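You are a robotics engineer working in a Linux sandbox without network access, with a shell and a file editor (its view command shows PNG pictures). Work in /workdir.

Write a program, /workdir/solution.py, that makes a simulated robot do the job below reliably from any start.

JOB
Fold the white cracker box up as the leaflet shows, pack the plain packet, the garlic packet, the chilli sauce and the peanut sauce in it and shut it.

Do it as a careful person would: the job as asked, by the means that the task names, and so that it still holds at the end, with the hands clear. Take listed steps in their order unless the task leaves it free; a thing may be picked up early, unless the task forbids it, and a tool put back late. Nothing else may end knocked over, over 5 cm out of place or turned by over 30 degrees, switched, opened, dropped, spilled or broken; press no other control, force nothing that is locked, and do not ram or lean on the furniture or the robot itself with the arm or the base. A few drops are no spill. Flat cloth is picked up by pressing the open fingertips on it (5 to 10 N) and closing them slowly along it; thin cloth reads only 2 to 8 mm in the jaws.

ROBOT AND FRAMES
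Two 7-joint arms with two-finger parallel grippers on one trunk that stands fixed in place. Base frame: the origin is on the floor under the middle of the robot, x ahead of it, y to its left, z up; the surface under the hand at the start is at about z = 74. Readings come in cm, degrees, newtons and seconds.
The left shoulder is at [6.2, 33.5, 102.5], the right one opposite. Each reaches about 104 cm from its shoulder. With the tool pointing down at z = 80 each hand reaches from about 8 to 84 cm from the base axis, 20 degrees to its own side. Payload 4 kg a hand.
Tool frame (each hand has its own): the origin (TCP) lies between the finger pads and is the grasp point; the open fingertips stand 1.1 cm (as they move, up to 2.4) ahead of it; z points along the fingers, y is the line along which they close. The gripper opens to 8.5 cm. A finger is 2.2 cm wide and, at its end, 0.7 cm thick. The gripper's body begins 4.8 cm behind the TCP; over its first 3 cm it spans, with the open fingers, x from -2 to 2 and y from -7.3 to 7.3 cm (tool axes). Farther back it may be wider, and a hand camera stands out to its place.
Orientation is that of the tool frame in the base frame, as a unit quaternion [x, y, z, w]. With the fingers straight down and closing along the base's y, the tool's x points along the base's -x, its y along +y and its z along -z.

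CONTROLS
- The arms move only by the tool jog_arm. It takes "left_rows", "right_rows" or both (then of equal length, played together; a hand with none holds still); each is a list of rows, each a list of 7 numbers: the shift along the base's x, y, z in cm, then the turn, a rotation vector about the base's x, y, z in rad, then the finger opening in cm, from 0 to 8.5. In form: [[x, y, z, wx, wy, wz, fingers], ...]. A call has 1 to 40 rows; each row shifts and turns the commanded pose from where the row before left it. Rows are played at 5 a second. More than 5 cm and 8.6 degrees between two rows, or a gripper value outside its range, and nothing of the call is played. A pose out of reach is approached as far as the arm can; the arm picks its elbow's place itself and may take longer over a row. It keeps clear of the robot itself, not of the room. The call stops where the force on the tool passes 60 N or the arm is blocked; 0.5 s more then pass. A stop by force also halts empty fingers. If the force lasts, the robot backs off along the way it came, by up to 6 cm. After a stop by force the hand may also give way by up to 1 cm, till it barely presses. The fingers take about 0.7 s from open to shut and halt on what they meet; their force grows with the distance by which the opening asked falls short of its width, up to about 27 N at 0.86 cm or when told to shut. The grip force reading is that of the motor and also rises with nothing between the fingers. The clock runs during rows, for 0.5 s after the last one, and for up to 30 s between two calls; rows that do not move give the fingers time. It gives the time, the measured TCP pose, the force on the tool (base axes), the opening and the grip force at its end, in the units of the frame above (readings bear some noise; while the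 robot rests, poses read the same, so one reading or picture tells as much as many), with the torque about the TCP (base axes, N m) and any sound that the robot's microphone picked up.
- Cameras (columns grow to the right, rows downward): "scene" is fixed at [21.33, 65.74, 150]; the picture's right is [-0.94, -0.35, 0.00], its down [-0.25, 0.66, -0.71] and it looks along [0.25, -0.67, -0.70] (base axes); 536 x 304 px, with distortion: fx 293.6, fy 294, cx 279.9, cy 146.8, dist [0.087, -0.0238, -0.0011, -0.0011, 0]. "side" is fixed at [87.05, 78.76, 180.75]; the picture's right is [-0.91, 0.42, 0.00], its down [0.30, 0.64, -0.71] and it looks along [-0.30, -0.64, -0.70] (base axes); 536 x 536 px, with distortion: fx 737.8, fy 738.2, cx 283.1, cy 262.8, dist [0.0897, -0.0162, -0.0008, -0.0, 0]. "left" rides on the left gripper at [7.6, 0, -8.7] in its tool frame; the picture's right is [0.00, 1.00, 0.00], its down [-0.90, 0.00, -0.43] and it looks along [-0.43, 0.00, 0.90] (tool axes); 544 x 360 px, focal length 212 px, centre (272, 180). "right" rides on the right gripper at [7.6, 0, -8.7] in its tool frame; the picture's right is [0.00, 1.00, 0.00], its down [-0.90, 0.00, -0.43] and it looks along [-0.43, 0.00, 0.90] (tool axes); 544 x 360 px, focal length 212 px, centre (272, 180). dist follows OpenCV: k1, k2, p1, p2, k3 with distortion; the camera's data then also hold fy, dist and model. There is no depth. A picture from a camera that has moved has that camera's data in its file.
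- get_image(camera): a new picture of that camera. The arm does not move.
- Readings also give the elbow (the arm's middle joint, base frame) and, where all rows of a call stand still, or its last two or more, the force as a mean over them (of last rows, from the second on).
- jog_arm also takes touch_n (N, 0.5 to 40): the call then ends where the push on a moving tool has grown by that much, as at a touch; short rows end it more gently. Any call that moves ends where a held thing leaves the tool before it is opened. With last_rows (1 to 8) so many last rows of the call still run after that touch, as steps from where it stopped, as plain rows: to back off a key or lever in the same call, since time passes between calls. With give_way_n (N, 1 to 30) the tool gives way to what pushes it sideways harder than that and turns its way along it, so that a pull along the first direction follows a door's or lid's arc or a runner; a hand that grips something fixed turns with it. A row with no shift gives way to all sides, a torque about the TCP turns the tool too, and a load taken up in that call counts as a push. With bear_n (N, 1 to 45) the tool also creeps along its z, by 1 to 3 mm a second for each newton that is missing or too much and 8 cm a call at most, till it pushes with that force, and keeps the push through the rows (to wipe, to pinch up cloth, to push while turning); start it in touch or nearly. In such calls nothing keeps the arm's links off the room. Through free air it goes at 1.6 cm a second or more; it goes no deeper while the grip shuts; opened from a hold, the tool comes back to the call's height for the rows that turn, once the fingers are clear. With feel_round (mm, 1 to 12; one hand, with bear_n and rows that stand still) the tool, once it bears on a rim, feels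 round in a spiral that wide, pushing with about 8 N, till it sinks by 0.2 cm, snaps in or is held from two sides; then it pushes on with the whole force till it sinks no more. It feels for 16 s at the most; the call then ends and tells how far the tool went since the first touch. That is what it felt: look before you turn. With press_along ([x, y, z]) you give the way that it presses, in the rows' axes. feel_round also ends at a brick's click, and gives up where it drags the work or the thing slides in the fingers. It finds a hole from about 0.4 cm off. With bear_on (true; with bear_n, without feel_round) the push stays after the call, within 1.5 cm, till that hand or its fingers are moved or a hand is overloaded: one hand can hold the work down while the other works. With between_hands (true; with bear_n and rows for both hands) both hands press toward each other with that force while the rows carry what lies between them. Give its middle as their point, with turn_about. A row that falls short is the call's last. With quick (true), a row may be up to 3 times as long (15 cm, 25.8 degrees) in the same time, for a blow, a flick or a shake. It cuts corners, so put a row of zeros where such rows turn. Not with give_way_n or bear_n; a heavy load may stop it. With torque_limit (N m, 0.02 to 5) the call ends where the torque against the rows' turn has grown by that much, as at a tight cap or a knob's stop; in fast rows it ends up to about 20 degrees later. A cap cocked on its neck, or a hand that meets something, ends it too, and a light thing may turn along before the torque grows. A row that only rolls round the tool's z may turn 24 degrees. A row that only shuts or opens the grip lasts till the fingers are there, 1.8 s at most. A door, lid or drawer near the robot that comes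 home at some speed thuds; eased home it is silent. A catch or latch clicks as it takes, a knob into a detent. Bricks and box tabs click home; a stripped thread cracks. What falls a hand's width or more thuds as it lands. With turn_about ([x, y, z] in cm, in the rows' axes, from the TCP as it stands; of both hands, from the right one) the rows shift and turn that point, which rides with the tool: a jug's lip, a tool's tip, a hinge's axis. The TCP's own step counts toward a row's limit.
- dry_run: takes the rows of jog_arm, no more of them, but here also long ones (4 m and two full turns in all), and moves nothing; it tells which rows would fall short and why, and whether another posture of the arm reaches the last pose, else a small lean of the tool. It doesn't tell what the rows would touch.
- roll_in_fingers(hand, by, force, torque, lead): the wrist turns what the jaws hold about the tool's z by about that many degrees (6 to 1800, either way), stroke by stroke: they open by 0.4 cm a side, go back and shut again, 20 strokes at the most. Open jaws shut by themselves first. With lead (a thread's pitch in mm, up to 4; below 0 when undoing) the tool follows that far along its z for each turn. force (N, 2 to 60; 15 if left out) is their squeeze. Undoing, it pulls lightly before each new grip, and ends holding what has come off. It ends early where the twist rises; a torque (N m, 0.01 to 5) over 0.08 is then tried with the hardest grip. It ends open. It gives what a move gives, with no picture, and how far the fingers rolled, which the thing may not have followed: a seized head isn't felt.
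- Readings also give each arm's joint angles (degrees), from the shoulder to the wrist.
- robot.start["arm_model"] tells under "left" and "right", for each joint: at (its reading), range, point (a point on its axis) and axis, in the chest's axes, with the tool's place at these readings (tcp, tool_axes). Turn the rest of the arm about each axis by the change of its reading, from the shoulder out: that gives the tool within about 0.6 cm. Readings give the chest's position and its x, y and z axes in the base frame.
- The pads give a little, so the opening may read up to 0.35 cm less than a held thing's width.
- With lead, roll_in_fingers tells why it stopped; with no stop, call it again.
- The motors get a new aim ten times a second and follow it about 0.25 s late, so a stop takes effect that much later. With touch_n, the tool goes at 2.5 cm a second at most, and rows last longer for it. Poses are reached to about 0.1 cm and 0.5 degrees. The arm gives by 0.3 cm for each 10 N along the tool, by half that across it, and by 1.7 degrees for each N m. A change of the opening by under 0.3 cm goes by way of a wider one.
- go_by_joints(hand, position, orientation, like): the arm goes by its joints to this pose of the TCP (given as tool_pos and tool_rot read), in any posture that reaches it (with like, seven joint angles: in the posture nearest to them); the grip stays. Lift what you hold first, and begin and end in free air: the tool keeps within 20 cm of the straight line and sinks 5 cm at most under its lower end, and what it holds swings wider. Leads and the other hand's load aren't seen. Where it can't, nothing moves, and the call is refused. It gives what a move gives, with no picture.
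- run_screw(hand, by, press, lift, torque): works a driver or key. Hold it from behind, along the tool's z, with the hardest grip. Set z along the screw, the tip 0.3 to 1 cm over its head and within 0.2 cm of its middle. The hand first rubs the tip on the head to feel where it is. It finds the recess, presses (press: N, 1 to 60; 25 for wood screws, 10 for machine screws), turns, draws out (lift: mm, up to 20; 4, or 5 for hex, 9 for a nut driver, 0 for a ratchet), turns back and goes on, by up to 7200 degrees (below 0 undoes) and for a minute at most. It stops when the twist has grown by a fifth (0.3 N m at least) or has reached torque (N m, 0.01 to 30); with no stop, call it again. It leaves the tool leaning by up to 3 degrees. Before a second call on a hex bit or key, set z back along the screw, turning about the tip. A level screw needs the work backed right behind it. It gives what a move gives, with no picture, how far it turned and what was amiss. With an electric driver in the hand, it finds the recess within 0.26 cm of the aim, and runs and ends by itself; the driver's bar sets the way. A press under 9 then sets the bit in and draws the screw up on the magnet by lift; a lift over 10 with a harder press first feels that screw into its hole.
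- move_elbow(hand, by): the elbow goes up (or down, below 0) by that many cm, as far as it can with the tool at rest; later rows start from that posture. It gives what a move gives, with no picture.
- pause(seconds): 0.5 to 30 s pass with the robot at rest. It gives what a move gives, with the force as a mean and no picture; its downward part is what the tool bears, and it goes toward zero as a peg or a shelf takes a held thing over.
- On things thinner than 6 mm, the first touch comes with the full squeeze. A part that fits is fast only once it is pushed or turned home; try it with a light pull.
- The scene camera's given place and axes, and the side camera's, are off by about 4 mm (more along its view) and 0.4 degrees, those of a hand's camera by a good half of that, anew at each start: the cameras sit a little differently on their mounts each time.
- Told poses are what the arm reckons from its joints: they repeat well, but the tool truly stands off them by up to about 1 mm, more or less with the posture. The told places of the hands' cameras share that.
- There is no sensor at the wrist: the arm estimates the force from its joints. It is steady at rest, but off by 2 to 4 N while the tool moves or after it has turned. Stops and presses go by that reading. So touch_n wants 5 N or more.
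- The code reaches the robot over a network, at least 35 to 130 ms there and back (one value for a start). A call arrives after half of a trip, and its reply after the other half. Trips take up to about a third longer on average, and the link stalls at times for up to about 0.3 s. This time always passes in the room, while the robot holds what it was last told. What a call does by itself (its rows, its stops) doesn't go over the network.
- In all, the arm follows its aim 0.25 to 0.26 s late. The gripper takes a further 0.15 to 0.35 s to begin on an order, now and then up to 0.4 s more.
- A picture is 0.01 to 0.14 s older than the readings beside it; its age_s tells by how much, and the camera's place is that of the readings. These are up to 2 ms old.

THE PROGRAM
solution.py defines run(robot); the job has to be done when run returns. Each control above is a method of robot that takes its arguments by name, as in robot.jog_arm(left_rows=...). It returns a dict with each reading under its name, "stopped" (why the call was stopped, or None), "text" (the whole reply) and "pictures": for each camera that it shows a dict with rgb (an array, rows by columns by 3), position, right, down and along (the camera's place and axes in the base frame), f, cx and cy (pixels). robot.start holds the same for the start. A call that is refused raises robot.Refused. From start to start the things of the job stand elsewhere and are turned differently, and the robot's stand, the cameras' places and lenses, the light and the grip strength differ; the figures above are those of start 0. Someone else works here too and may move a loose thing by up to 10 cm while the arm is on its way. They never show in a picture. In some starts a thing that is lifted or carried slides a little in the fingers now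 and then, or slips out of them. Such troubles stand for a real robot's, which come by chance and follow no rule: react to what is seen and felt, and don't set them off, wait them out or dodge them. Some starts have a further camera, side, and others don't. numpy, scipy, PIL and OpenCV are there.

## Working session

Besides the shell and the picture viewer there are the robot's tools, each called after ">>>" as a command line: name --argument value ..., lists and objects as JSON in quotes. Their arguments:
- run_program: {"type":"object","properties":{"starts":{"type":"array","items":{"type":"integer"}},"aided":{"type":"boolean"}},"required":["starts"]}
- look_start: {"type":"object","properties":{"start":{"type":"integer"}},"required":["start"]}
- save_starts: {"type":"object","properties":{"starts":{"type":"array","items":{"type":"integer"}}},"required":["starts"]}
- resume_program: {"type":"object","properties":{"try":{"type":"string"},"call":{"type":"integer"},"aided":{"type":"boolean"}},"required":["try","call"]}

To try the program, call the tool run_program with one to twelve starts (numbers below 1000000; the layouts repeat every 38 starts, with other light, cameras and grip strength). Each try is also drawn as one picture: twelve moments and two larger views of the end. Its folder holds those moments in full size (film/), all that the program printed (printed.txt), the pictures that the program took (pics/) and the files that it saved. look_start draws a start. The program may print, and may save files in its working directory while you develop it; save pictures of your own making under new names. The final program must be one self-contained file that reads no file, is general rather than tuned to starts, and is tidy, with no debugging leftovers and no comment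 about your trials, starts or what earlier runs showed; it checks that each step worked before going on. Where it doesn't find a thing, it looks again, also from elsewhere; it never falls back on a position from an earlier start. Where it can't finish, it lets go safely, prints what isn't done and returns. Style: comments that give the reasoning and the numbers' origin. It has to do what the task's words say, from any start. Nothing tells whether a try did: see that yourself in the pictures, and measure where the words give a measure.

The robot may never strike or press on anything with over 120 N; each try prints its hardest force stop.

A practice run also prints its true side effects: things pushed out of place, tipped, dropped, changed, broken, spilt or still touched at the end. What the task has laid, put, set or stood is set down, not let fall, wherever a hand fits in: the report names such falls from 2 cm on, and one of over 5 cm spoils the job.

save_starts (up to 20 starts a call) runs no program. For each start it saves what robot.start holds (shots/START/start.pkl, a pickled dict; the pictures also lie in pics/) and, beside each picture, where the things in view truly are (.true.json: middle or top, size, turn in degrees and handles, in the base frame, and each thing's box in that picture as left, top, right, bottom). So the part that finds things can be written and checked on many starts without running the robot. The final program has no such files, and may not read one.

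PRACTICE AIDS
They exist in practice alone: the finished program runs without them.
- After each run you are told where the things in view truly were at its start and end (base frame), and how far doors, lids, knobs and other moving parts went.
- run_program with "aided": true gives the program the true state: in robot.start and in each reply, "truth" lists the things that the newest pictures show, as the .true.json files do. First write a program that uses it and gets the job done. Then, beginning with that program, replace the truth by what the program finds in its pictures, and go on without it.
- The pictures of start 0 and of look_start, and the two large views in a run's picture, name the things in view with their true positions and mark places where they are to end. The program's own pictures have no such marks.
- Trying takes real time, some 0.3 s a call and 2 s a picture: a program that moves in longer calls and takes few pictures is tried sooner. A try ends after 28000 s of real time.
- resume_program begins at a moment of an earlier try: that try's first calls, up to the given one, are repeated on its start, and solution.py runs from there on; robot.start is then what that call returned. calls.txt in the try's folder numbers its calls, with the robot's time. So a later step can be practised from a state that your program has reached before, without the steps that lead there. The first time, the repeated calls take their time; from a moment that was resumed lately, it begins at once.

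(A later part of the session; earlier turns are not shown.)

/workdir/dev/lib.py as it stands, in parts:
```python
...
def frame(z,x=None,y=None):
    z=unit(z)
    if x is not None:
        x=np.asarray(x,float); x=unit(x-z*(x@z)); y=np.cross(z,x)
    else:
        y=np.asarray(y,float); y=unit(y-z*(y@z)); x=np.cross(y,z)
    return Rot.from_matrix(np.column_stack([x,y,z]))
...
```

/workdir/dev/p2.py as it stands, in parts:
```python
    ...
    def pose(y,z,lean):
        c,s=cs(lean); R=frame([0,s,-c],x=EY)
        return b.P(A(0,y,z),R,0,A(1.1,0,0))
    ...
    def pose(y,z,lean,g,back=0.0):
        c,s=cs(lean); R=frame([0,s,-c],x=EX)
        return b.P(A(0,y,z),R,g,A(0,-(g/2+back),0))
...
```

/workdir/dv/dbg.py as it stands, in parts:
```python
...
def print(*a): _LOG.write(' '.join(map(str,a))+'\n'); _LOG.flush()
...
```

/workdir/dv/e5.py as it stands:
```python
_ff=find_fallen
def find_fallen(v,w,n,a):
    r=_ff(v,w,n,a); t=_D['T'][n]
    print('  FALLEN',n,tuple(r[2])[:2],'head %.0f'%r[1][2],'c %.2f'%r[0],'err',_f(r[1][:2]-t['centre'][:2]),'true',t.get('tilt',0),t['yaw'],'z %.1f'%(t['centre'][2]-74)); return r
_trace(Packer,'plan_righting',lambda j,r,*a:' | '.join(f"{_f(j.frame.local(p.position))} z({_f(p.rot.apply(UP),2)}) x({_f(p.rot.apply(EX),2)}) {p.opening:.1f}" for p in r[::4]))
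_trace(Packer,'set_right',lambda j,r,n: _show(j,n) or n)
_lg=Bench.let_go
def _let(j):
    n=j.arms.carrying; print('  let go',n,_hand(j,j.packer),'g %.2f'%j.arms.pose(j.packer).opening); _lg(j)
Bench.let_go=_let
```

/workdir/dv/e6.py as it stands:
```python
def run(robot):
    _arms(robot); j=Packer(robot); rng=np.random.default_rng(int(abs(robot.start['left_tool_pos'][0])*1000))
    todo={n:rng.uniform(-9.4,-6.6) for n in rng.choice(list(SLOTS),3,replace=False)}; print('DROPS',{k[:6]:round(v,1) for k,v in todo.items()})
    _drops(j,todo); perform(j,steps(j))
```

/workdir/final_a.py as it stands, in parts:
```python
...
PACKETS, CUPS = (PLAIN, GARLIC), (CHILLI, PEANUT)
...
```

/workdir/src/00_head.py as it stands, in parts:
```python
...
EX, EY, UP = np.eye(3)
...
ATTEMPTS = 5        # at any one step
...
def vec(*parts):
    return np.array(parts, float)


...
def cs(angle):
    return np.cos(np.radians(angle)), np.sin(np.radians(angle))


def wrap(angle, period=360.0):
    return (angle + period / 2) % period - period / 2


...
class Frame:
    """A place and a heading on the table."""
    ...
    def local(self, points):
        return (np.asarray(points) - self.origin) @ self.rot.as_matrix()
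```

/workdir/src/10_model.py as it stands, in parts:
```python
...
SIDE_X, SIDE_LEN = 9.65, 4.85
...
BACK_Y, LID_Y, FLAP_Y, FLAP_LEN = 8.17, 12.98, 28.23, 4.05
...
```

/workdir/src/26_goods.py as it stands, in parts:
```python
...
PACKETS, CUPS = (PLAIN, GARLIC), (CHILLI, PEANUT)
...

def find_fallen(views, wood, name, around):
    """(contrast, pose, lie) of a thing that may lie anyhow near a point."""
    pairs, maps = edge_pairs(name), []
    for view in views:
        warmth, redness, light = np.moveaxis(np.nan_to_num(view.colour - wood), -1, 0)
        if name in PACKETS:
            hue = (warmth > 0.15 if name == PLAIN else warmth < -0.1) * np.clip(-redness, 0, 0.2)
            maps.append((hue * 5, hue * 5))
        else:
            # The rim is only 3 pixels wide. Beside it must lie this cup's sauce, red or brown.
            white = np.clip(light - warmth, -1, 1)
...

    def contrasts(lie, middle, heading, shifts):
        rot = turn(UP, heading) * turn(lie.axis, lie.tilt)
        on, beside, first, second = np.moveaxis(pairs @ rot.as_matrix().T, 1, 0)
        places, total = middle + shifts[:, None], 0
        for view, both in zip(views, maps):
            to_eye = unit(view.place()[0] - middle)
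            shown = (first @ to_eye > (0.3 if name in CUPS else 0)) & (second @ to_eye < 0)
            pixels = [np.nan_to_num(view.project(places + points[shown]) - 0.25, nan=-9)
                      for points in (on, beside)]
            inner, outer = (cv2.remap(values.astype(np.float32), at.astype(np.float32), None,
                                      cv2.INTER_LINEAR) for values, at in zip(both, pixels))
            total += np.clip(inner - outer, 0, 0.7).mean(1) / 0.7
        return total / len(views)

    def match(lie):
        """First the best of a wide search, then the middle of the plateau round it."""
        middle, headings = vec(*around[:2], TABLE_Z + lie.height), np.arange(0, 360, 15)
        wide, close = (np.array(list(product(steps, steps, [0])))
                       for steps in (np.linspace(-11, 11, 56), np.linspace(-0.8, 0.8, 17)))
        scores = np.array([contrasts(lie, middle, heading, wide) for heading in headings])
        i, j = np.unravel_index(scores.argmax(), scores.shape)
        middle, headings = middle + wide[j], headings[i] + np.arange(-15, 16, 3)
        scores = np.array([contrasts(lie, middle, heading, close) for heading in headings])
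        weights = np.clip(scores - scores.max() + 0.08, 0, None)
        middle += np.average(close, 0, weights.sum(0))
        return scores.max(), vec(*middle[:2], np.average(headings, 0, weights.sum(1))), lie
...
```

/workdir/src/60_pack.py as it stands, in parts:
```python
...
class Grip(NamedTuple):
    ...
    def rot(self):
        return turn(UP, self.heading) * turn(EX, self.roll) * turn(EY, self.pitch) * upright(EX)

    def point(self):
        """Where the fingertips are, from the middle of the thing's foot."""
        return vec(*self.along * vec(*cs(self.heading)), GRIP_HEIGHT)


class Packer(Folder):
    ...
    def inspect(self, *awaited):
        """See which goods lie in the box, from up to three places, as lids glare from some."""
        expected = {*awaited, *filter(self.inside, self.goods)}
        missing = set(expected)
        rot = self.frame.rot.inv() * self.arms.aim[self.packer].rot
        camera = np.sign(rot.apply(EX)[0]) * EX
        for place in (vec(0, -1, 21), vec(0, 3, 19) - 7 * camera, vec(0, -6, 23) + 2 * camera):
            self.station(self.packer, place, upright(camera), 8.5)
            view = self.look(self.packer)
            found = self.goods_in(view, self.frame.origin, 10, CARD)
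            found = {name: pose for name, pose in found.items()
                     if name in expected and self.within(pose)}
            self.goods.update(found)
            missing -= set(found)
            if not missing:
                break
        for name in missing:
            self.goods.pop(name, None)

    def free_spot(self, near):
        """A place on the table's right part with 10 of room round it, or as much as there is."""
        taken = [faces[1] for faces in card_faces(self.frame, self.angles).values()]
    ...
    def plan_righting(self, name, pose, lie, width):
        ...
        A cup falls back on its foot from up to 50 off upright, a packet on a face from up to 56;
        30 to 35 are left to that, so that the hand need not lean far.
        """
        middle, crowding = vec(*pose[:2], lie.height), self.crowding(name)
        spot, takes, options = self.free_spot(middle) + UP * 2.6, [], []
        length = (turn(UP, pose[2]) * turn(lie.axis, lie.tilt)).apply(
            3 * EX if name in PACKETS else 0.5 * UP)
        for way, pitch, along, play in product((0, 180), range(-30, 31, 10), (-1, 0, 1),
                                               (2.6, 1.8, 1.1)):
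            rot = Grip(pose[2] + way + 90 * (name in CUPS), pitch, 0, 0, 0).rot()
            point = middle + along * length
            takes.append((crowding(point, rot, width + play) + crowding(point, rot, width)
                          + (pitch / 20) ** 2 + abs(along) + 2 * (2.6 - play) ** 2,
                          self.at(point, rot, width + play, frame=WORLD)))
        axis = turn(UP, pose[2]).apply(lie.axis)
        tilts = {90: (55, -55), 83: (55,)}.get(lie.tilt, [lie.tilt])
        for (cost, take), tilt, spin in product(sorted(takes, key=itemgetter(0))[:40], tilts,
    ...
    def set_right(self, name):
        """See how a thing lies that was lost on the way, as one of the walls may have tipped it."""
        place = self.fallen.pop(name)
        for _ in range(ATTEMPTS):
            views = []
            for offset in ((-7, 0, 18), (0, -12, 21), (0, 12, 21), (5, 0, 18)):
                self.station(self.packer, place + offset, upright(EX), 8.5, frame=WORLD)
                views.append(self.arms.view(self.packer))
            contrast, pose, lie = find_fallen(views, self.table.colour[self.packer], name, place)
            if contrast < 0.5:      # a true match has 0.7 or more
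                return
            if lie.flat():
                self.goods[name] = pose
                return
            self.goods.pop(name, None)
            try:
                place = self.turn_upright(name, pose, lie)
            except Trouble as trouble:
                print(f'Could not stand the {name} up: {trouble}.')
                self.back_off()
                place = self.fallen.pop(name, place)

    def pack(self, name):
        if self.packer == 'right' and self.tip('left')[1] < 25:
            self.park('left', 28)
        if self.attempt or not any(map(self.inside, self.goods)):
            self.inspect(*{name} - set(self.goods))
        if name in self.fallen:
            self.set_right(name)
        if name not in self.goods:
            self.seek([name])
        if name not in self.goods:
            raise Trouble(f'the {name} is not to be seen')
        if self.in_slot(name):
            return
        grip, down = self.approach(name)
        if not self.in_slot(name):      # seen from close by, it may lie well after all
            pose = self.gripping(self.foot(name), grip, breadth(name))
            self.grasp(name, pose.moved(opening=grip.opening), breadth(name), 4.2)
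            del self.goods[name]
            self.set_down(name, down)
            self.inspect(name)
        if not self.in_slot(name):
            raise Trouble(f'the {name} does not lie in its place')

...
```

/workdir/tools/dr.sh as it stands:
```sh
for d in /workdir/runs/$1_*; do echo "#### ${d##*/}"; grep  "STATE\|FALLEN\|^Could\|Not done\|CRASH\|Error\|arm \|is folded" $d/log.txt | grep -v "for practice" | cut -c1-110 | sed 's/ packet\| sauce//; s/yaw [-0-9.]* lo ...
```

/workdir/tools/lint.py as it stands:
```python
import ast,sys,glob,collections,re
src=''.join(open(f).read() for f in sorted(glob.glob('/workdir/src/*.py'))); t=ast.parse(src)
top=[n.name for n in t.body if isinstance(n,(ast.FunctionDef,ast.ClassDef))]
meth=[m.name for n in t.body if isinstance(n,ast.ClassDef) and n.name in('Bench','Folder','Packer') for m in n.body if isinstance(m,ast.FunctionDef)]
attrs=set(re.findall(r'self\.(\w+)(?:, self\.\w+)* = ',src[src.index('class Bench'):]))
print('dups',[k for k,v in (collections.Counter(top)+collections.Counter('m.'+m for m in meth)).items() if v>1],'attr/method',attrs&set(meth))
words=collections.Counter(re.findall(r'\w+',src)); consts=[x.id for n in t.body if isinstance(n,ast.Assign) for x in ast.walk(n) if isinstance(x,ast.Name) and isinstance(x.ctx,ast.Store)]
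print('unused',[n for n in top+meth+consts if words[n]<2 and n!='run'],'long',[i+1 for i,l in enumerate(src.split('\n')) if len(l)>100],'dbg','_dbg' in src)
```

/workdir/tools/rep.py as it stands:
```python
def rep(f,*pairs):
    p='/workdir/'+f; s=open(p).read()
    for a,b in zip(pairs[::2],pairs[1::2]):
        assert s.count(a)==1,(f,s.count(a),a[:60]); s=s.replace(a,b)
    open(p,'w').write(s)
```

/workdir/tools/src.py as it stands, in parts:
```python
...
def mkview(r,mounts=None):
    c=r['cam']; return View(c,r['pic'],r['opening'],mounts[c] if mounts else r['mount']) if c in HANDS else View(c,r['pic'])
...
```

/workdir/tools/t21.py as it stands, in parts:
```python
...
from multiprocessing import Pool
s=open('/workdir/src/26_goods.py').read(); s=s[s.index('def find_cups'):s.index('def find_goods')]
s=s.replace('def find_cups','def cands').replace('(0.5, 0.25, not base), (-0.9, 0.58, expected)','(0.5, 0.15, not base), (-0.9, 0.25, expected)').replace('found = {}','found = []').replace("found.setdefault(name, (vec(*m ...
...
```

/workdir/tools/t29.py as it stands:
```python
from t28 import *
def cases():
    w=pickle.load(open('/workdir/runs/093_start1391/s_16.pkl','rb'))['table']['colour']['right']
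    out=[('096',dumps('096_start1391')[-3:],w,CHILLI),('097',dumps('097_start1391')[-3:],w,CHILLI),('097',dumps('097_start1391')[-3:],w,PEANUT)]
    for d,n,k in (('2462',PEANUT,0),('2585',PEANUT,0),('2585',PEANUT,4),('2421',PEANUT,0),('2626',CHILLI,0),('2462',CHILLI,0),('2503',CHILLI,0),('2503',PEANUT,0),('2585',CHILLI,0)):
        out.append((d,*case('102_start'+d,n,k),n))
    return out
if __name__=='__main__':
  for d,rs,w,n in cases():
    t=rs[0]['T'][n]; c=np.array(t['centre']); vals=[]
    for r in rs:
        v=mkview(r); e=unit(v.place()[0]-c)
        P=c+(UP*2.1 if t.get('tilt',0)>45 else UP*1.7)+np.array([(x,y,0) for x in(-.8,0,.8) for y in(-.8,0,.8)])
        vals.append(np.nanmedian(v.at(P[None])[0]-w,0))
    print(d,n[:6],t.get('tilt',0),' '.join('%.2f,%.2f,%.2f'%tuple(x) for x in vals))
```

```bash
cd /workdir/tools; export OMP_NUM_THREADS=1 OPENBLAS_NUM_THREADS=1; cat > t30.py <<'EOF'
from t29 import *
import src,sys,re
code=open('/workdir/src/26_goods.py').read(); code=code[code.index('def find_fallen'):]
C=cases()
for cap,prior in eval(sys.argv[1]):
    s=code.replace("0, 0.7).mean(1) / 0.7",f"0, {cap}).mean(1) / {cap}").replace("        i, j = np.unravel_index(scores.argmax()",f"        scores -= {prior} * np.linalg.norm(wide, axis=1)\n        i, j = np.unravel_index(scores.argmax()")
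    exec(s,vars(src)); row=[]
    for d,rs,w,n in C:
        t=rs[0]['T'][n]; c=np.array(t['centre']); sc,p,lie=src.find_fallen([mkview(r) for r in rs],w,n,c+(-1.3,2.4,0)); e=np.hypot(*(p[:2]-c[:2]))
        row.append(f"{d}:{'ok' if e<.7 and (lie.tilt>0)==(t.get('tilt',0)>45) else 'BAD%.0f'%e} {sc:.2f}")
    print(cap,prior,' '.join(row),flush=True)
EOF
python3 t30.py "[(0.7,0.02),(1.0,0)]" 2>&1 | grep -v Warn > /tmp/c & python3 t30.py "[(1.0,0.02),(1.3,0.02)]" 2>&1 | grep -v Warn; wait; cat /tmp/c
```

```text
1.0 0.02 096:BAD1 0.81 097:ok 1.00 097:BAD1 1.00 2462:BAD1 0.79 2585:BAD2 0.98 2585:BAD2 0.98 2421:ok 0.88 2626:ok 0.96 2462:ok 0.77 2503:ok 0.85 2503:ok 0.77 2585:ok 0.89
1.3 0.02 096:BAD1 0.77 097:ok 1.00 097:BAD1 0.99 2462:BAD1 0.77 2585:BAD2 0.94 2585:BAD2 0.94 2421:ok 0.83 2626:ok 0.92 2462:ok 0.74 2503:ok 0.81 2503:ok 0.69 2585:ok 0.89
0.7 0.02 096:BAD1 0.85 097:ok 1.00 097:BAD1 1.00 2462:BAD8 0.78 2585:BAD3 0.99 2585:BAD3 0.99 2421:ok 0.94 2626:ok 0.99 2462:ok 0.81 2503:ok 0.87 2503:ok 0.87 2585:ok 0.89
1.0 0 096:BAD1 0.81 097:ok 1.00 097:BAD1 1.00 2462:BAD3 0.72 2585:BAD2 0.98 2585:BAD2 0.98 2421:ok 0.88 2626:ok 0.96 2462:ok 0.77 2503:ok 0.85 2503:ok 0.77 2585:ok 0.89
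```

```bash
cd /workdir; python3 - <<'EOF'
import sys; sys.path.insert(0,'tools')
from rep import rep
rep('src/26_goods.py','''def find_fallen(views, wood, name, around):
    """(contrast, pose, lie) of a thing that may lie anyhow near a point."""
''','''def find_fallen(views, wood, name, around, box):
    """(contrast, pose, lie) of a thing that may lie anyhow near a point, in or beside the box."""
''',
'''    def contrasts(lie, middle, heading, shifts):
''','''    def from_walls(points):
        return np.abs((np.abs(box.local(points)[:, :2]) - (SIDE_X, BACK_Y)).max(1))

    def contrasts(lie, middle, heading, shifts):
''',
'''        return total / len(views)
''','''        if name in CUPS and lie.tilt:
            # Brown sauce is much like wood, and a wall's edge like a rim. What tells the way that
            # a cup lies is that it topples off a wall lid first.
            total *= from_walls(middle + shifts + 2 * rot.apply(UP)) > np.maximum(
                from_walls(middle + shifts), 1.3) + 1
        return total / len(views)
''')
rep('src/60_pack.py','''            contrast, pose, lie = find_fallen(views, self.table.colour[self.packer], name, place)
''','''            contrast, pose, lie = find_fallen(views, self.table.colour[self.packer], name, place,
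                                              self.frame)
''')
rep('dv/e5.py',"def find_fallen(v,w,n,a):\n    r=_ff(v,w,n,a)","def find_fallen(v,w,n,*a):\n    r=_ff(v,w,n,*a)")
EOF
cd tools; cat > t30.py <<'EOF'
from t29 import *
import sys
for d,rs,w,n in cases()[int(sys.argv[1])::2]:
    t=rs[-1]['T'][n]; c=np.array(t['centre']); row=[]
    for off in ((-1.3,2.4,0),(2.1,-.9,0)):
        sc,p,lie=find_fallen([mkview(r) for r in rs],w,n,c+off,Frame(*rs[-1]['frame'])); row.append('tilt %d err %.1f,%.1f head %.0f c %.2f'%(lie.tilt,*(p[:2]-c[:2]),p[2],sc))
    print(d,n[:6],t.get('tilt',0),'|',' | '.join(row),flush=True)
EOF
export OMP_NUM_THREADS=1 OPENBLAS_NUM_THREADS=1; python3 t30.py 0 2>&1 | grep -v Warn > /tmp/c & python3 t30.py 1 2>&1 | grep -v Warn; wait; cat /tmp/c
```

```text
097 chilli 83 | tilt 83 err 0.1,0.1 head 181 c 1.00 | tilt 83 err 0.1,0.1 head 181 c 1.00
2462 peanut 83 | tilt 83 err 0.0,-0.1 head -1 c 0.80 | tilt 83 err 0.0,-0.1 head -2 c 0.80
2585 peanut 83 | tilt 83 err -0.1,0.3 head 56 c 0.79 | tilt 83 err 0.1,0.6 head 52 c 0.79
2626 chilli 83 | tilt 83 err -0.3,-0.2 head 182 c 0.99 | tilt 83 err -0.3,-0.2 head 182 c 0.99
2503 chilli 0 | tilt 0 err 0.1,-0.1 head 45 c 0.87 | tilt 0 err 0.1,-0.1 head 45 c 0.87
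2585 chilli 0 | tilt 0 err -0.2,0.2 head -0 c 0.89 | tilt 0 err -0.2,0.2 head -0 c 0.89
096 chilli 83 | tilt 83 err 0.2,0.0 head 2 c 0.85 | tilt 83 err 0.2,0.0 head 2 c 0.85
097 peanut 83 | tilt 83 err 0.4,0.0 head 357 c 0.91 | tilt 83 err 0.3,0.0 head -1 c 0.91
2585 peanut 83 | tilt 83 err -0.1,0.3 head 56 c 0.79 | tilt 83 err 0.1,0.6 head 52 c 0.79
2421 peanut 83 | tilt 83 err -0.0,-0.2 head 204 c 0.94 | tilt 83 err -0.0,-0.2 head 203 c 0.91
2462 chilli 0 | tilt 0 err -0.1,-0.2 head 30 c 0.81 | tilt 0 err -0.1,-0.2 head 0 c 0.81
2503 peanut 0 | tilt 0 err 0.1,-0.1 head 255 c 0.87 | tilt 0 err 0.1,-0.0 head 45 c 0.87
```

```bash
cd /workdir; python3 - <<'EOF'
import sys; sys.path.insert(0,'tools')
from rep import rep
rep('src/60_pack.py',"(2.6, 1.8, 1.1)):","(2.6, 1.8, 1.1, 0.5)):",
'''        for _ in range(ATTEMPTS):
            views = []
''','''        # Beside a wall the fingers have less room than the pictures are exact, so tries differ.
        for aside in (0, 0.4, -0.4, 0.7, -0.7):
            self.inspect()
            views = []
''',
'''            self.goods.pop(name, None)
            try:
''','''            self.goods.pop(name, None)
            pose[:2] += aside * vec(*cs(pose[2] % 180 + 90 * (name in PACKETS)))
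            try:
''',
'''        if name in self.fallen:
            self.set_right(name)
''','',
'''        if self.attempt or not any(map(self.inside''','''        if name in self.fallen:
            self.set_right(name)
        if self.attempt or not any(map(self.inside''',
"pose[2] % 180 + 90 * (name in PACKETS)","wrap(pose[2] - self.frame.yaw, 180) + self.frame.yaw\n                                         + 90 * (name in PACKETS)")
rep('src/60_pack.py','''            pose[:2] += aside * vec(*cs(wrap(pose[2] - self.frame.yaw, 180) + self.frame.yaw
                                         + 90 * (name in PACKETS)))
''','''            pose[:2] += aside * vec(*cs(wrap(pose[2], 180) + 90 * (name in PACKETS)))
''')
EOF
python3 tools/lint.py; ./build e3.py e5.py e6.py
```

```text
dups [] attr/method set()
unused [] long [] dbg False
```

>>> run_program --starts '[2421,2462,2544,2626]' --aided true

```text
start 2421: the program ran to its end; ended at 870 s after 475 calls; force stops 0; side effects: none; picture: runs/103_start2421/film.png
truly, at the start (base frame, cm): white cracker box middle [50.1, -0.7, 74.1], turned 7.0 degrees; plain packet middle [44.4, -38.0, 75.7], turned 167.0 degrees; white cracker box inside top [50.0, -0.6, 74.3], turned 7.0 degrees; garlic packet middle [57.0, -31.8, 75.7], turned -82.0 degrees; chilli sauce middle [45.0, -28.3, 75.7], turned -146.0 degrees; peanut sauce middle [67.0, -33.8, 75.7], turned -116.0 degrees; white cracker box left side middle [38.1, -2.1, 74.1], turned to 0.0 degrees (shut 90.0, open 0.0); white cracker box left front ear middle [39.3, -12.8, 74.1], turned to -0.0 degrees (shut 90.0, open 0.0); white cracker box left back ear middle [36.9, 8.3, 74.1], turned to 0.0 degrees (shut 90.0, open 0.0);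 white cracker box front wall middle [51.3, -11.2, 74.1], turned to -0.0 degrees (shut 90.0, open 0.0); white cracker box back wall middle [48.8, 9.8, 74.1], turned to -0.0 degrees (shut 90.0, open 0.0); white cracker box wall top middle [51.6, -14.0, 74.1], turned to -0.0 degrees (shut 90.0, open 0.0); white cracker box inner wall middle [51.9, -16.6, 74.1], turned to 0.0 degrees (shut 90.0, open 0.0); white cracker box left lid wing middle [36.6, 18.8, 74.1], turned to 0.0 degrees (shut 90.0, open 0.0); white cracker box right side middle [62.0, 0.7, 74.1], turned to 0.0 degrees (shut 90.0, open 0.0); white cracker box lid middle [47.6, 19.8, 74.1], turned to 0.0 degrees (shut 90.0, open 0.0)
truly, at the end (base frame, cm): white cracker box middle [54.4, 27.0, 75.2], turned -1.0 degrees; plain packet middle [50.9, 21.2, 77.1], turned 180.0 degrees; white cracker box inside top [54.4, 27.2, 75.3], turned -1.0 degrees; garlic packet middle [57.0, -31.8, 75.7], turned -82.0 degrees; chilli sauce middle [45.0, -28.3, 75.7], turned -146.0 degrees; peanut sauce middle [67.0, -33.8, 75.7], turned -116.0 degrees; white cracker box lid flap middle [54.6, 45.4, 93.7], turned to 84.2 degrees (shut 90.0, open 0.0); white cracker box lid middle [54.5, 42.5, 86.2], turned to 3.1 degrees (shut 90.0, open 0.0); white cracker box left lid wing middle [45.6, 41.3, 87.5], turned to 98.6 degrees (shut 90.0, open 0.0); blue pane middle [54.7, 50.2, 81.4], turned -90.0 degrees; slotted post middle [43.5, 49.6, 82.0], turned -90.0 degrees; clear pane middle [59.4, 50.1, 81.4], turned -90.0 degrees; slotted post middle [43.5, 44.4, 82.0], turned -90.0 degrees; white cracker box right lid wing middle [63.4, 41.1, 87.5], turned to 100.6 degrees (shut 90.0, open 0.0); slotted post middle [43.5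, 40.8, 82.1], turned -90.0 degrees; white cracker box wall top middle [54.3, 18.6, 79.0], turned to 85.7 degrees (shut 90.0, open 0.0)
truly, parts that move: white cracker box left side turns from 90 (shut) to 0 (open) degrees: 0 at the start, 0 to 161.3 on the way, 90.4 at the end; white cracker box left front ear turns from 90 (shut) to 0 (open) degrees: -0 at the start, -78.9 to 143.7 on the way, 89.6 at the end; white cracker box left back ear turns from 90 (shut) to 0 (open) degrees: 0 at the start, -78.8 to 157.2 on the way, 90.8 at the end; white cracker box front wall turns from 90 (shut) to 0 (open) degrees: -0 at the start, -0 to 91.4 on the way, 89.4 at the end; white cracker box back wall turns from 90 (shut) to 0 (open) degrees: -0 at the start, -0.2 to 42.5 on the way, 42.5 at the end; white cracker box wall top turns from 90 (shut) to 0 (open) degrees: -0 at the start, -0 to 98.3 on the way, 85.7 at the end; white cracker box inner wall turns from 90 (shut) to 0 (open) degrees: 0 at the start, 0 to 108.8 on the way, 93.4 at the end; white cracker box left lid wing turns from 90 (shut) to 0 (open) degrees: 0 at the start, 0 to 172 on the way, 98.6 at the end

start 2462: the program ran to its end; ended at 936 s after 486 calls; force stops 0; side effects: none; picture: runs/103_start2462/film.png
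truly, at the start (base frame, cm): white cracker box middle [45.7, -0.4, 74.1], turned 3.0 degrees; plain packet middle [33.5, -27.4, 75.7], turned 96.0 degrees; white cracker box inside top [45.7, -0.2, 74.3], turned 3.0 degrees; garlic packet middle [52.8, -41.5, 75.7], turned -48.0 degrees; chilli sauce middle [62.3, -30.4, 75.7], turned 153.0 degrees; peanut sauce middle [46.5, -30.2, 75.7], turned -31.0 degrees; white cracker box left side middle [33.7, -1.0, 74.1], turned to 0.0 degrees (shut 90.0, open 0.0); white cracker box left back ear middle [33.1, 9.5, 74.1], turned to 0.0 degrees (shut 90.0, open 0.0); white cracker box back wall middle [45.1, 10.2, 74.1], turned to -0.0 degrees (shut 90.0, open 0.0); white cracker box left front ear middle [34.3, -11.8, 74.1], turned to -0.0 degrees (shut 90.0, open 0.0); white cracker box front wall middle [46.3, -10.9, 74.1], turned to -0.0 degrees (shut 90.0, open 0.0); white cracker box left lid wing middle [33.5, 19.9, 74.1], turned to 0.0 degrees (shut 90.0, open 0.0); white cracker box inner wall middle [46.6, -16.4, 74.1], turned to 0.0 degrees (shut 90.0, open 0.0); white cracker box lid middle [44.6, 20.2, 74.1], turned to 0.0 degrees (shut 90.0, open 0.0); white cracker box wall top middle [46.5, -13.7, 74.1], turned to -0.0 degrees (shut 90.0, open 0.0); white cracker box right side middle [57.8, 0.3, 74.1], turned to 0.0 degrees (shut 90.0, open 0.0)
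truly, at the end (base frame, cm): white cracker box middle [44.3, -9.7, 74.1], turned -1.0 degrees; plain packet middle [41.6, -5.7, 76.0], turned 179.0 degrees; white cracker box inside top [44.3, -9.5, 74.3], turned -1.0 degrees; garlic packet middle [41.5, -12.5, 76.0], turned 0.0 degrees; chilli sauce middle [40.7, -24.5, 76.2], turned 86.0 degrees; peanut sauce middle [46.5, -30.2, 75.7], turned -31.0 degrees; white cracker box lid flap middle [44.6, 16.5, 83.5], turned to 84.6 degrees (shut 90.0, open 0.0); white cracker box left lid wing middle [35.6, 9.7, 80.7], turned to 97.4 degrees (shut 90.0, open 0.0); white cracker box lid middle [44.5, 10.0, 78.8], turned to -1.7 degrees (shut 90.0, open 0.0); white cracker box right lid wing middle [53.4, 9.5, 80.6], turned to 100.7 degrees (shut 90.0, open 0.0); white cracker box left back ear middle [37.4, -1.8, 76.5], turned to 90.4 degrees (shut 90.0, open 0.0); slotted post middle [28.5, 39.2, 82.0], turned -90.0 degrees; white cracker box left side middle [34.6, -9.6, 76.6], turned to 90.0 degrees (shut 90.0, open 0.0); white cracker box back wall middle [44.4, 0.7, 75.1], turned to 23.2 degrees (shut 90.0, open 0.0); white cracker box right back ear middle [51.3, -1.9, 76.5], turned to 88.2 degrees (shut 90.0, open 0.0); white cracker box wall top middle [44.2, -17.6, 78.9], turned to 92.8 degrees (shut 90.0, open 0.0)
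truly, parts that move: white cracker box left side turns from 90 (shut) to 0 (open) degrees: 0 at the start, 0 to 161.3 on the way, 90 at the end; white cracker box left back ear turns from 90 (shut) to 0 (open) degrees: 0 at the start, -78.9 to 156.2 on the way, 90.4 at the end; white cracker box back wall turns from 90 (shut) to 0 (open) degrees: -0 at the start, -0.3 to 23.2 on the way, 23.2 at the end; white cracker box left front ear turns from 90 (shut) to 0 (open) degrees: -0 at the start, -78.9 to 143.4 on the way, 89.6 at the end; white cracker box front wall turns from 90 (shut) to 0 (open) degrees: -0 at the start, -0 to 90.8 on the way, 89.4 at the end; white cracker box left lid wing turns from 90 (shut) to 0 (open) degrees: 0 at the start, 0 to 172 on the way, 97.4 at the end; white cracker box inner wall turns from 90 (shut) to 0 (open) degrees: 0 at the start, 0 to 108.7 on the way, 86.3 at the end; white cracker box lid turns from 90 (shut) to 0 (open) degrees: 0 at the start, -1.7 to 0.3 on the way, -1.7 at the end

start 2544: the program ran to its end; ended at 910 s after 472 calls; force stops 0; side effects: none; picture: runs/103_start2544/film.png
truly, at the start (base frame, cm): white cracker box middle [57.2, -1.6, 74.1], turned -16.0 degrees; plain packet middle [53.0, -47.1, 75.7], turned 46.0 degrees; white cracker box inside top [57.3, -1.5, 74.3], turned -16.0 degrees; garlic packet middle [53.7, -33.3, 75.7], turned 75.0 degrees; chilli sauce middle [44.8, -25.3, 75.7], turned -165.0 degrees; peanut sauce middle [62.5, -31.6, 75.7], turned -6.0 degrees; white cracker box left side middle [45.6, 1.7, 74.1], turned to 0.0 degrees (shut 90.0, open 0.0); white cracker box left front ear middle [42.7, -8.7, 74.1], turned to -0.0 degrees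 (shut 90.0, open 0.0); white cracker box left back ear middle [48.5, 11.8, 74.1], turned to 0.0 degrees (shut 90.0, open 0.0); white cracker box front wall middle [54.3, -11.8, 74.1], turned to -0.0 degrees (shut 90.0, open 0.0); white cracker box wall top middle [53.6, -14.4, 74.1], turned to -0.0 degrees (shut 90.0, open 0.0); white cracker box back wall middle [60.1, 8.6, 74.1], turned to -0.0 degrees (shut 90.0, open 0.0); white cracker box inner wall middle [52.9, -17.0, 74.1], turned to 0.0 degrees (shut 90.0, open 0.0); white cracker box left lid wing middle [52.3, 21.5, 74.1], turned to 0.0 degrees (shut 90.0, open 0.0); slotted post middle [43.5, 34.2, 82.0], turned -90.0 degrees; white cracker box lid middle [62.8, 18.2, 74.1], turned to 0.0 degrees (shut 90.0, open 0.0)
truly, at the end (base frame, cm): white cracker box middle [48.2, -2.9, 74.1], turned 7.0 degrees; plain packet middle [45.1, 0.5, 76.0], turned 7.0 degrees; white cracker box inside top [48.2, -2.7, 74.3], turned 7.0 degrees; garlic packet middle [46.9, -8.6, 76.8], turned 7.0 degrees; chilli sauce middle [44.7, -25.5, 75.7], turned -163.0 degrees; peanut sauce middle [62.5, -31.6, 75.7], turned -6.0 degrees; white cracker box lid flap middle [45.0, 22.6, 84.7], turned to 84.0 degrees (shut 90.0, open 0.0); white cracker box wall top middle [49.2, -10.7, 79.0], turned to 87.7 degrees (shut 90.0, open 0.0); white cracker box left lid wing middle [37.0, 14.8, 81.3], turned to 99.0 degrees (shut 90.0, open 0.0); white cracker box lid middle [45.7, 16.4, 79.6], turned to -1.4 degrees (shut 90.0, open 0.0); white cracker box inner wall middle [49.1, -10.3, 76.6], turned to 91.4 degrees (shut 90.0, open 0.0); white cracker box front wall middle [49.2, -11.0, 76.6], turned to 89.4 degrees (shut 90.0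, open 0.0); white cracker box left front ear middle [42.5, -11.5, 76.6], turned to 89.6 degrees (shut 90.0, open 0.0); white cracker box right front ear middle [55.9, -9.8, 76.6], turned to 89.6 degrees (shut 90.0, open 0.0); white cracker box right lid wing middle [54.6, 17.0, 81.3], turned to 100.8 degrees (shut 90.0, open 0.0); slotted post middle [43.5, 34.2, 82.0], turned -90.0 degrees
truly, parts that move: white cracker box left side turns from 90 (shut) to 0 (open) degrees: 0 at the start, 0 to 161 on the way, 90 at the end; white cracker box left front ear turns from 90 (shut) to 0 (open) degrees: -0 at the start, -78.8 to 143.8 on the way, 89.6 at the end; white cracker box left back ear turns from 90 (shut) to 0 (open) degrees: 0 at the start, -78.9 to 156.2 on the way, 90 at the end; white cracker box front wall turns from 90 (shut) to 0 (open) degrees: -0 at the start, -0 to 90.7 on the way, 89.4 at the end; white cracker box wall top turns from 90 (shut) to 0 (open) degrees: -0 at the start, -0 to 97.9 on the way, 87.7 at the end; white cracker box back wall turns from 90 (shut) to 0 (open) degrees: -0 at the start, -0.3 to 26.6 on the way, 26.6 at the end; white cracker box inner wall turns from 90 (shut) to 0 (open) degrees: 0 at the start, 0 to 108.9 on the way, 91.4 at the end; white cracker box left lid wing turns from 90 (shut) to 0 (open) degrees: 0 at the start, 0 to 172 on the way, 99 at the end

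start 2626: the program ran to its end; ended at 1142 s after 562 calls; force stops 0; side effects: cc side2 was pushed out of place; cc window was pushed out of place; cc side1 was pushed out of place; chilli sauce was let fall 2 cm into its place; picture: runs/103_start2626/film.png
truly, at the start (base frame, cm): white cracker box middle [49.1, -3.8, 74.1], turned 10.0 degrees; plain packet middle [36.9, -46.8, 75.7], turned -80.0 degrees; white cracker box inside top [49.1, -3.7, 74.3], turned 10.0 degrees; garlic packet middle [40.2, -33.3, 75.7], turned 155.0 degrees; chilli sauce middle [48.5, -43.6, 75.7], turned 94.0 degrees; peanut sauce middle [63.6, -44.4, 75.7], turned -20.0 degrees; white cracker box right side middle [61.0, -1.8, 74.1], turned to 0.0 degrees (shut 90.0, open 0.0); white cracker box front wall middle [50.9, -14.3, 74.1], turned to -0.0 degrees (shut 90.0, open 0.0); white cracker box right front ear middle [62.8, -12.4, 74.1], turned to -0.0 degrees (shut 90.0, open 0.0); white cracker box back wall middle [47.3, 6.6, 74.1], turned to -0.0 degrees (shut 90.0, open 0.0); white cracker box wall top middle [51.4, -17.0, 74.1], turned to -0.0 degrees (shut 90.0, open 0.0); white cracker box right back ear middle [59.2, 8.6, 74.1], turned to 0.0 degrees (shut 90.0, open 0.0); leaflet middle [77.5, -16.5, 87.3], turned -93.0 degrees; white cracker box inner wall middle [51.9, -19.6, 74.1], turned to 0.0 degrees (shut 90.0, open 0.0); white cracker box left side middle [37.2, -5.9, 74.1], turned to 0.0 degrees (shut 90.0, open 0.0); white cracker box left front ear middle [39.1, -16.5, 74.1], turned to -0.0 degrees (shut 90.0, open 0.0)
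truly, at the end (base frame, cm): white cracker box middle [47.3, 27.4, 75.3], turned 0.0 degrees; plain packet middle [45.0, 31.1, 77.7], turned 179.0 degrees; white cracker box inside top [47.3, 27.6, 75.5], turned 0.0 degrees; garlic packet middle [44.4, 24.3, 76.7], turned 179.0 degrees; chilli sauce middle [52.0, 21.7, 76.8], turned 124.0 degrees; peanut sauce middle [63.6, -44.4, 75.7], turned -20.0 degrees; white cracker box lid flap middle [47.4, 47.8, 93.3], turned to 68.5 degrees (shut 90.0, open 0.0); white cracker box lid middle [47.4, 43.7, 85.8], turned to 0.8 degrees (shut 90.0, open 0.0); white cracker box left lid wing middle [38.4, 42.6, 87.2], turned to 96.6 degrees (shut 90.0, open 0.0); white cracker box right lid wing middle [56.2, 42.5, 87.2], turned to 100.6 degrees (shut 90.0, open 0.0); white cracker box wall top middle [47.3, 19.0, 79.0], turned to 87.8 degrees (shut 90.0, open 0.0); blue pane middle [44.8, 51.6, 81.0], turned -90.0 degrees; slotted post middle [33.5, 44.6, 82.0], turned -90.0 degrees; white cracker box inner wall middle [47.3, 19.7, 76.7], turned to 91.3 degrees (shut 90.0, open 0.0); white cracker box front wall middle [47.3, 19.0, 76.5], turned to 89.4 degrees (shut 90.0, open 0.0); white cracker box left front ear middle [40.6, 19.3, 76.6], turned to 89.6 degrees (shut 90.0, open 0.0)
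truly, parts that move: white cracker box right side turns from 90 (shut) to 0 (open) degrees: 0 at the start, 0 to 161.2 on the way, 90.1 at the end; white cracker box front wall turns from 90 (shut) to 0 (open) degrees: -0 at the start, -0 to 90.7 on the way, 89.4 at the end; white cracker box right front ear turns from 90 (shut) to 0 (open) degrees: -0 at the start, -78.9 to 141.8 on the way, 89.6 at the end; white cracker box back wall turns from 90 (shut) to 0 (open) degrees: -0 at the start, -0.4 to 53.1 on the way, 52.5 at the end; white cracker box wall top turns from 90 (shut) to 0 (open) degrees: -0 at the start, -0 to 98.3 on the way, 87.8 at the end; white cracker box right back ear turns from 90 (shut) to 0 (open) degrees: 0 at the start, -78.9 to 150.7 on the way, 87.4 at the end; white cracker box inner wall turns from 90 (shut) to 0 (open) degrees: 0 at the start, 0 to 108.1 on the way, 91.3 at the end; white cracker box left side turns from 90 (shut) to 0 (open) degrees: 0 at the start, 0 to 161.3 on the way, 90.1 at the end
```

```bash
cd /workdir; bash tools/dr.sh 103
```

```text
#### 103_start2421
Could not fold the near front ear in: the ear has caught on something.
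  STATE plain tilt 90  -3.1,-4.9,2.8
  FALLEN plain (2.65, 90) head 178 c 0.71 err -0.5,-0.1 true 90 177.0 z 2.8
Could not stand the plain up: the plain packet is not between the fingers.
  FALLEN plain (2.65, 90) head -1 c 0.70 err -0.5,0.0 true 90 179.0 z 2.8
Could not stand the plain up: a finger met something beside the plain packet.
  FALLEN plain (2.65, 90) head -1 c 0.67 err -0.5,0.0 true 90 179.0 z 2.8
Could not stand the plain up: the plain packet is not between the fingers.
  FALLEN plain (2.65, 90) head -1 c 0.67 err -0.5,0.1 true 90 179.0 z 2.8
Could not stand the plain up: a finger met something beside the plain packet.
  FALLEN plain (2.65, 90) head -2 c 0.66 err -0.4,0.1 true 90 179.0 z 2.8
Could not stand the plain up: the plain packet is not between the fingers.
  STATE plain tilt 90  -3.3,-5.2,2.8
Could not pack the plain: the plain packet does not lie in its place.
Could not pack the plain: the plain packet is not between the fingers.
Could not pack the plain: the plain packet does not lie in its place.
  TEXT 465 right hand out of reach, approached as far as the arm can: row 4 (row 4: joint 4 at its end (1 is a
Could not pack the plain: the plain packet does not lie in its place.
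Not done: pack the plain; pack the garlic packet; pack the chilli sauce; pack the peanut sauce; check t
#### 103_start2462
  STATE plain tilt 2  -6.8,-6.6,6.8
  FALLEN plain (5.4, 0.0) head 316 c 0.55 err -0.8,-0.4 true 2 136.0 z 6.8
Could not stand the plain up: a move of the right hand ended early: stopped in row 17 (right hand): the
  FALLEN plain (1.85, 0.0) head 143 c 0.78 err -0.0,-0.2 true 0 144.0 z 1.7
  STATE plain tilt 0  -9.7,-19.5,1.7
Could not pack the garlic: a move of the right hand ended early: stopped in row 8 (right hand): the hel
  FALLEN garlic (1.85, 0.0) head 129 c 0.94 err -0.1,-0.1 true 0 -52.0 z 1.7
  STATE garlic tilt 0  7.8,-31.4,1.7
  STATE chilli tilt 83  13.1,-2.7,2.2
  FALLEN chilli (2.35, 83) head 92 c 0.97 err -0.0,-0.0 true 83 94.0 z 2.2
Could not stand the chilli up: a move of the right hand ended early: stopped in row 21 (right hand): the
  FALLEN chilli (1.85, 0.0) head 45 c 0.36 err -0.9,-1.4 true 83 86.0 z 2.2
  STATE chilli tilt 83  -3.4,-14.5,2.2
Could not pack the chilli: the chilli sauce is not to be seen.
Could not pack the chilli: the chilli sauce is not to be seen.
Could not pack the chilli: the chilli sauce is not to be seen.
Could not pack the chilli: the chilli sauce is not to be seen.
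Not done: pack the chilli; pack the peanut sauce; check the goods; shut the lid.
#### 103_start2544
Could not pack the plain: a move of the right hand ended early: stopped in row 7 (right hand): the held
  FALLEN plain (1.85, 0.0) head 45 c 0.90 err -0.1,-0.1 true 0 45.0 z 1.7
  STATE plain tilt 0  0.5,-35.7,1.7
  STATE garlic tilt 90  -1.7,-4.4,2.8
  FALLEN garlic (2.65, 90) head 187 c 0.78 err -0.4,-0.1 true 90 6.0 z 2.8
Could not stand the garlic up: a finger met something beside the garlic packet.
  FALLEN garlic (2.65, 90) head 186 c 0.77 err -0.4,-0.1 true 90 6.0 z 2.8
Could not stand the garlic up: a finger met something beside the garlic packet.
  FALLEN garlic (2.65, 90) head 6 c 0.78 err -0.4,-0.1 true 90 6.0 z 2.8
Could not stand the garlic up: a finger met something beside the garlic packet.
  FALLEN garlic (2.65, 90) head 6 c 0.77 err -0.4,-0.1 true 90 7.0 z 2.8
Could not stand the garlic up: a finger met something beside the garlic packet.
  FALLEN garlic (2.65, 90) head 6 c 0.76 err -0.4,-0.2 true 90 7.0 z 2.8
Could not stand the garlic up: the garlic packet is not between the fingers.
  STATE garlic tilt 90  -1.7,-4.6,2.8
Could not pack the garlic: the garlic packet does not lie in its place.
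Could not pack the garlic: the garlic packet is not between the fingers.
Could not pack the garlic: the garlic packet is not between the fingers.
Could not pack the garlic: the garlic packet does not lie in its place.
Not done: pack the garlic; pack the chilli sauce; pack the peanut sauce; check the goods; shut the lid.
#### 103_start2626
  STATE garlic tilt 90  -3.8,-10.8,2.5
  FALLEN garlic (2.65, 90) head -5 c 0.85 err -0.1,-0.1 true 90 175.0 z 2.5
  TEXT 337 right hand out of reach, approached as far as the arm can: row 1 (row 1: joint 6 at its end (1 is a
  FALLEN garlic (1.85, 0.0) head 118 c 0.91 err -0.2,-0.3 true 0 118.0 z 1.7
  STATE garlic tilt 0  -3.9,-15.4,1.7
  STATE chilli tilt 83  4.7,-5.2,2.5
  FALLEN chilli (2.35, 83) head 180 c 0.98 err -0.2,-0.1 true 83 142.0 z 2.5
Could not stand the chilli up: a finger met something beside the chilli sauce.
  FALLEN chilli (2.35, 83) head 180 c 0.98 err -0.2,-0.2 true 83 142.0 z 2.5
Could not stand the chilli up: a finger met something beside the chilli sauce.
  FALLEN chilli (2.35, 83) head 181 c 0.98 err -0.2,-0.2 true 83 142.0 z 2.5
Could not stand the chilli up: a finger met something beside the chilli sauce.
  FALLEN chilli (2.35, 83) head 180 c 0.98 err -0.2,-0.2 true 83 142.0 z 2.5
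Could not stand the chilli up: a finger met something beside the chilli sauce.
  FALLEN chilli (2.35, 83) head 179 c 0.98 err -0.2,-0.1 true 83 142.0 z 2.5
Could not stand the chilli up: a finger met something beside the chilli sauce.
  STATE chilli tilt 83  4.7,-5.2,2.5
Could not pack the chilli: the chilli sauce does not lie in its place.
Could not pack the chilli: the chilli sauce does not lie in its place.
Could not pack the chilli: the chilli sauce does not lie in its place.
  TEXT 555 right hand out of reach, approached as far as the arm can: row 2 (row 2: joint 4 at its end (1 is a
  TEXT 559 right hand out of reach, approached as far as the arm can: row 1 (row 1: joint 4 at its end (1 is a
Could not pack the chilli: the chilli sauce does not lie in its place.
Not done: pack the chilli; pack the peanut sauce; check the goods; shut the lid.
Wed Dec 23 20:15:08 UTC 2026
```

```bash
cd /workdir
for f in runs/102_start2421 runs/103_start2462 runs/103_start2544 runs/088_start842 runs/093_start1627; do echo "## $f"; grep -B3 "TEXT.*left the tool" $f/log.txt | grep -A1 "grasp\|pick" | cut -c1-125 | grep -v '^--'; done; echo; for r in 069 072 077 088 093 102 103; do echo -n "$r: runs $(ls -d runs/${r}_* | wc -l) picks $(cat runs/${r}_*/log.txt | grep -c ' pick \| grasp ') slips "; cat runs/${r}_*/log.txt | grep -A1 " pick \| grasp " | grep -c "left the tool"; done; grep -h " grasp \| pick " runs/10[23]_*/log.txt | awk '{print $4}' | sort -n | uniq -c | tr '\n' ' '
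```

```text
## runs/102_start2421
288 grasp g=5.14 19N 
  TEXT 289 stopped in row 8 (right hand): the held thing left the tool; the commanded pose is now the measured one 1,-0,-0 0,
## runs/103_start2462
308 grasp g=4.92 21N 
  TEXT 309 heard: thud
346 grasp g=5.15 20N 
  TEXT 347 stopped in row 8 (right hand): the held thing left the tool; the commanded pose is now the measured one 2,1,-1 0,-
407 grasp g=4.60 21N 
  TEXT 408 stopped in row 21 (right hand): the held thing left the tool; the commanded pose is now the measured one 1,1,-3 -1
## runs/103_start2544
290 grasp g=5.20 32N 
  TEXT 291 stopped in row 7 (right hand): the held thing left the tool; the commanded pose is now the measured one -1,-2,-6 0
## runs/088_start842
319 pick g=4.67 31N 
  TEXT 320 stopped in row 9 (right hand): the held thing left the tool; the commanded pose is now the measured one -1,-2,3 1,
## runs/093_start1627
299 pick g=4.84 31N 
  TEXT 300 stopped in row 13 (right hand): the held thing left the tool; the commanded pose is now the measured one -1,-1,-0 

069: runs 4 picks 0 slips 0
072: runs 1 picks 0 slips 0
077: runs 12 picks 48 slips 0
088: runs 12 picks 49 slips 1
093: runs 12 picks 49 slips 1
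102: runs 6 picks 47 slips 1
103: runs 4 picks 25 slips 3
      1 4N       1 5N       3 6N       1 7N       4 8N       6 9N       1 18N       1 19N      13 20N      12 21N       6 22N       1 23N       1 24N       1 25N       1 31N       5 32N       5 33N       2 34N       2 35N       1 38N       4 39N cat: 'runs/069_*/log.txt': No such file or directory
cat: 'runs/069_*/log.txt': No such file or directory
```

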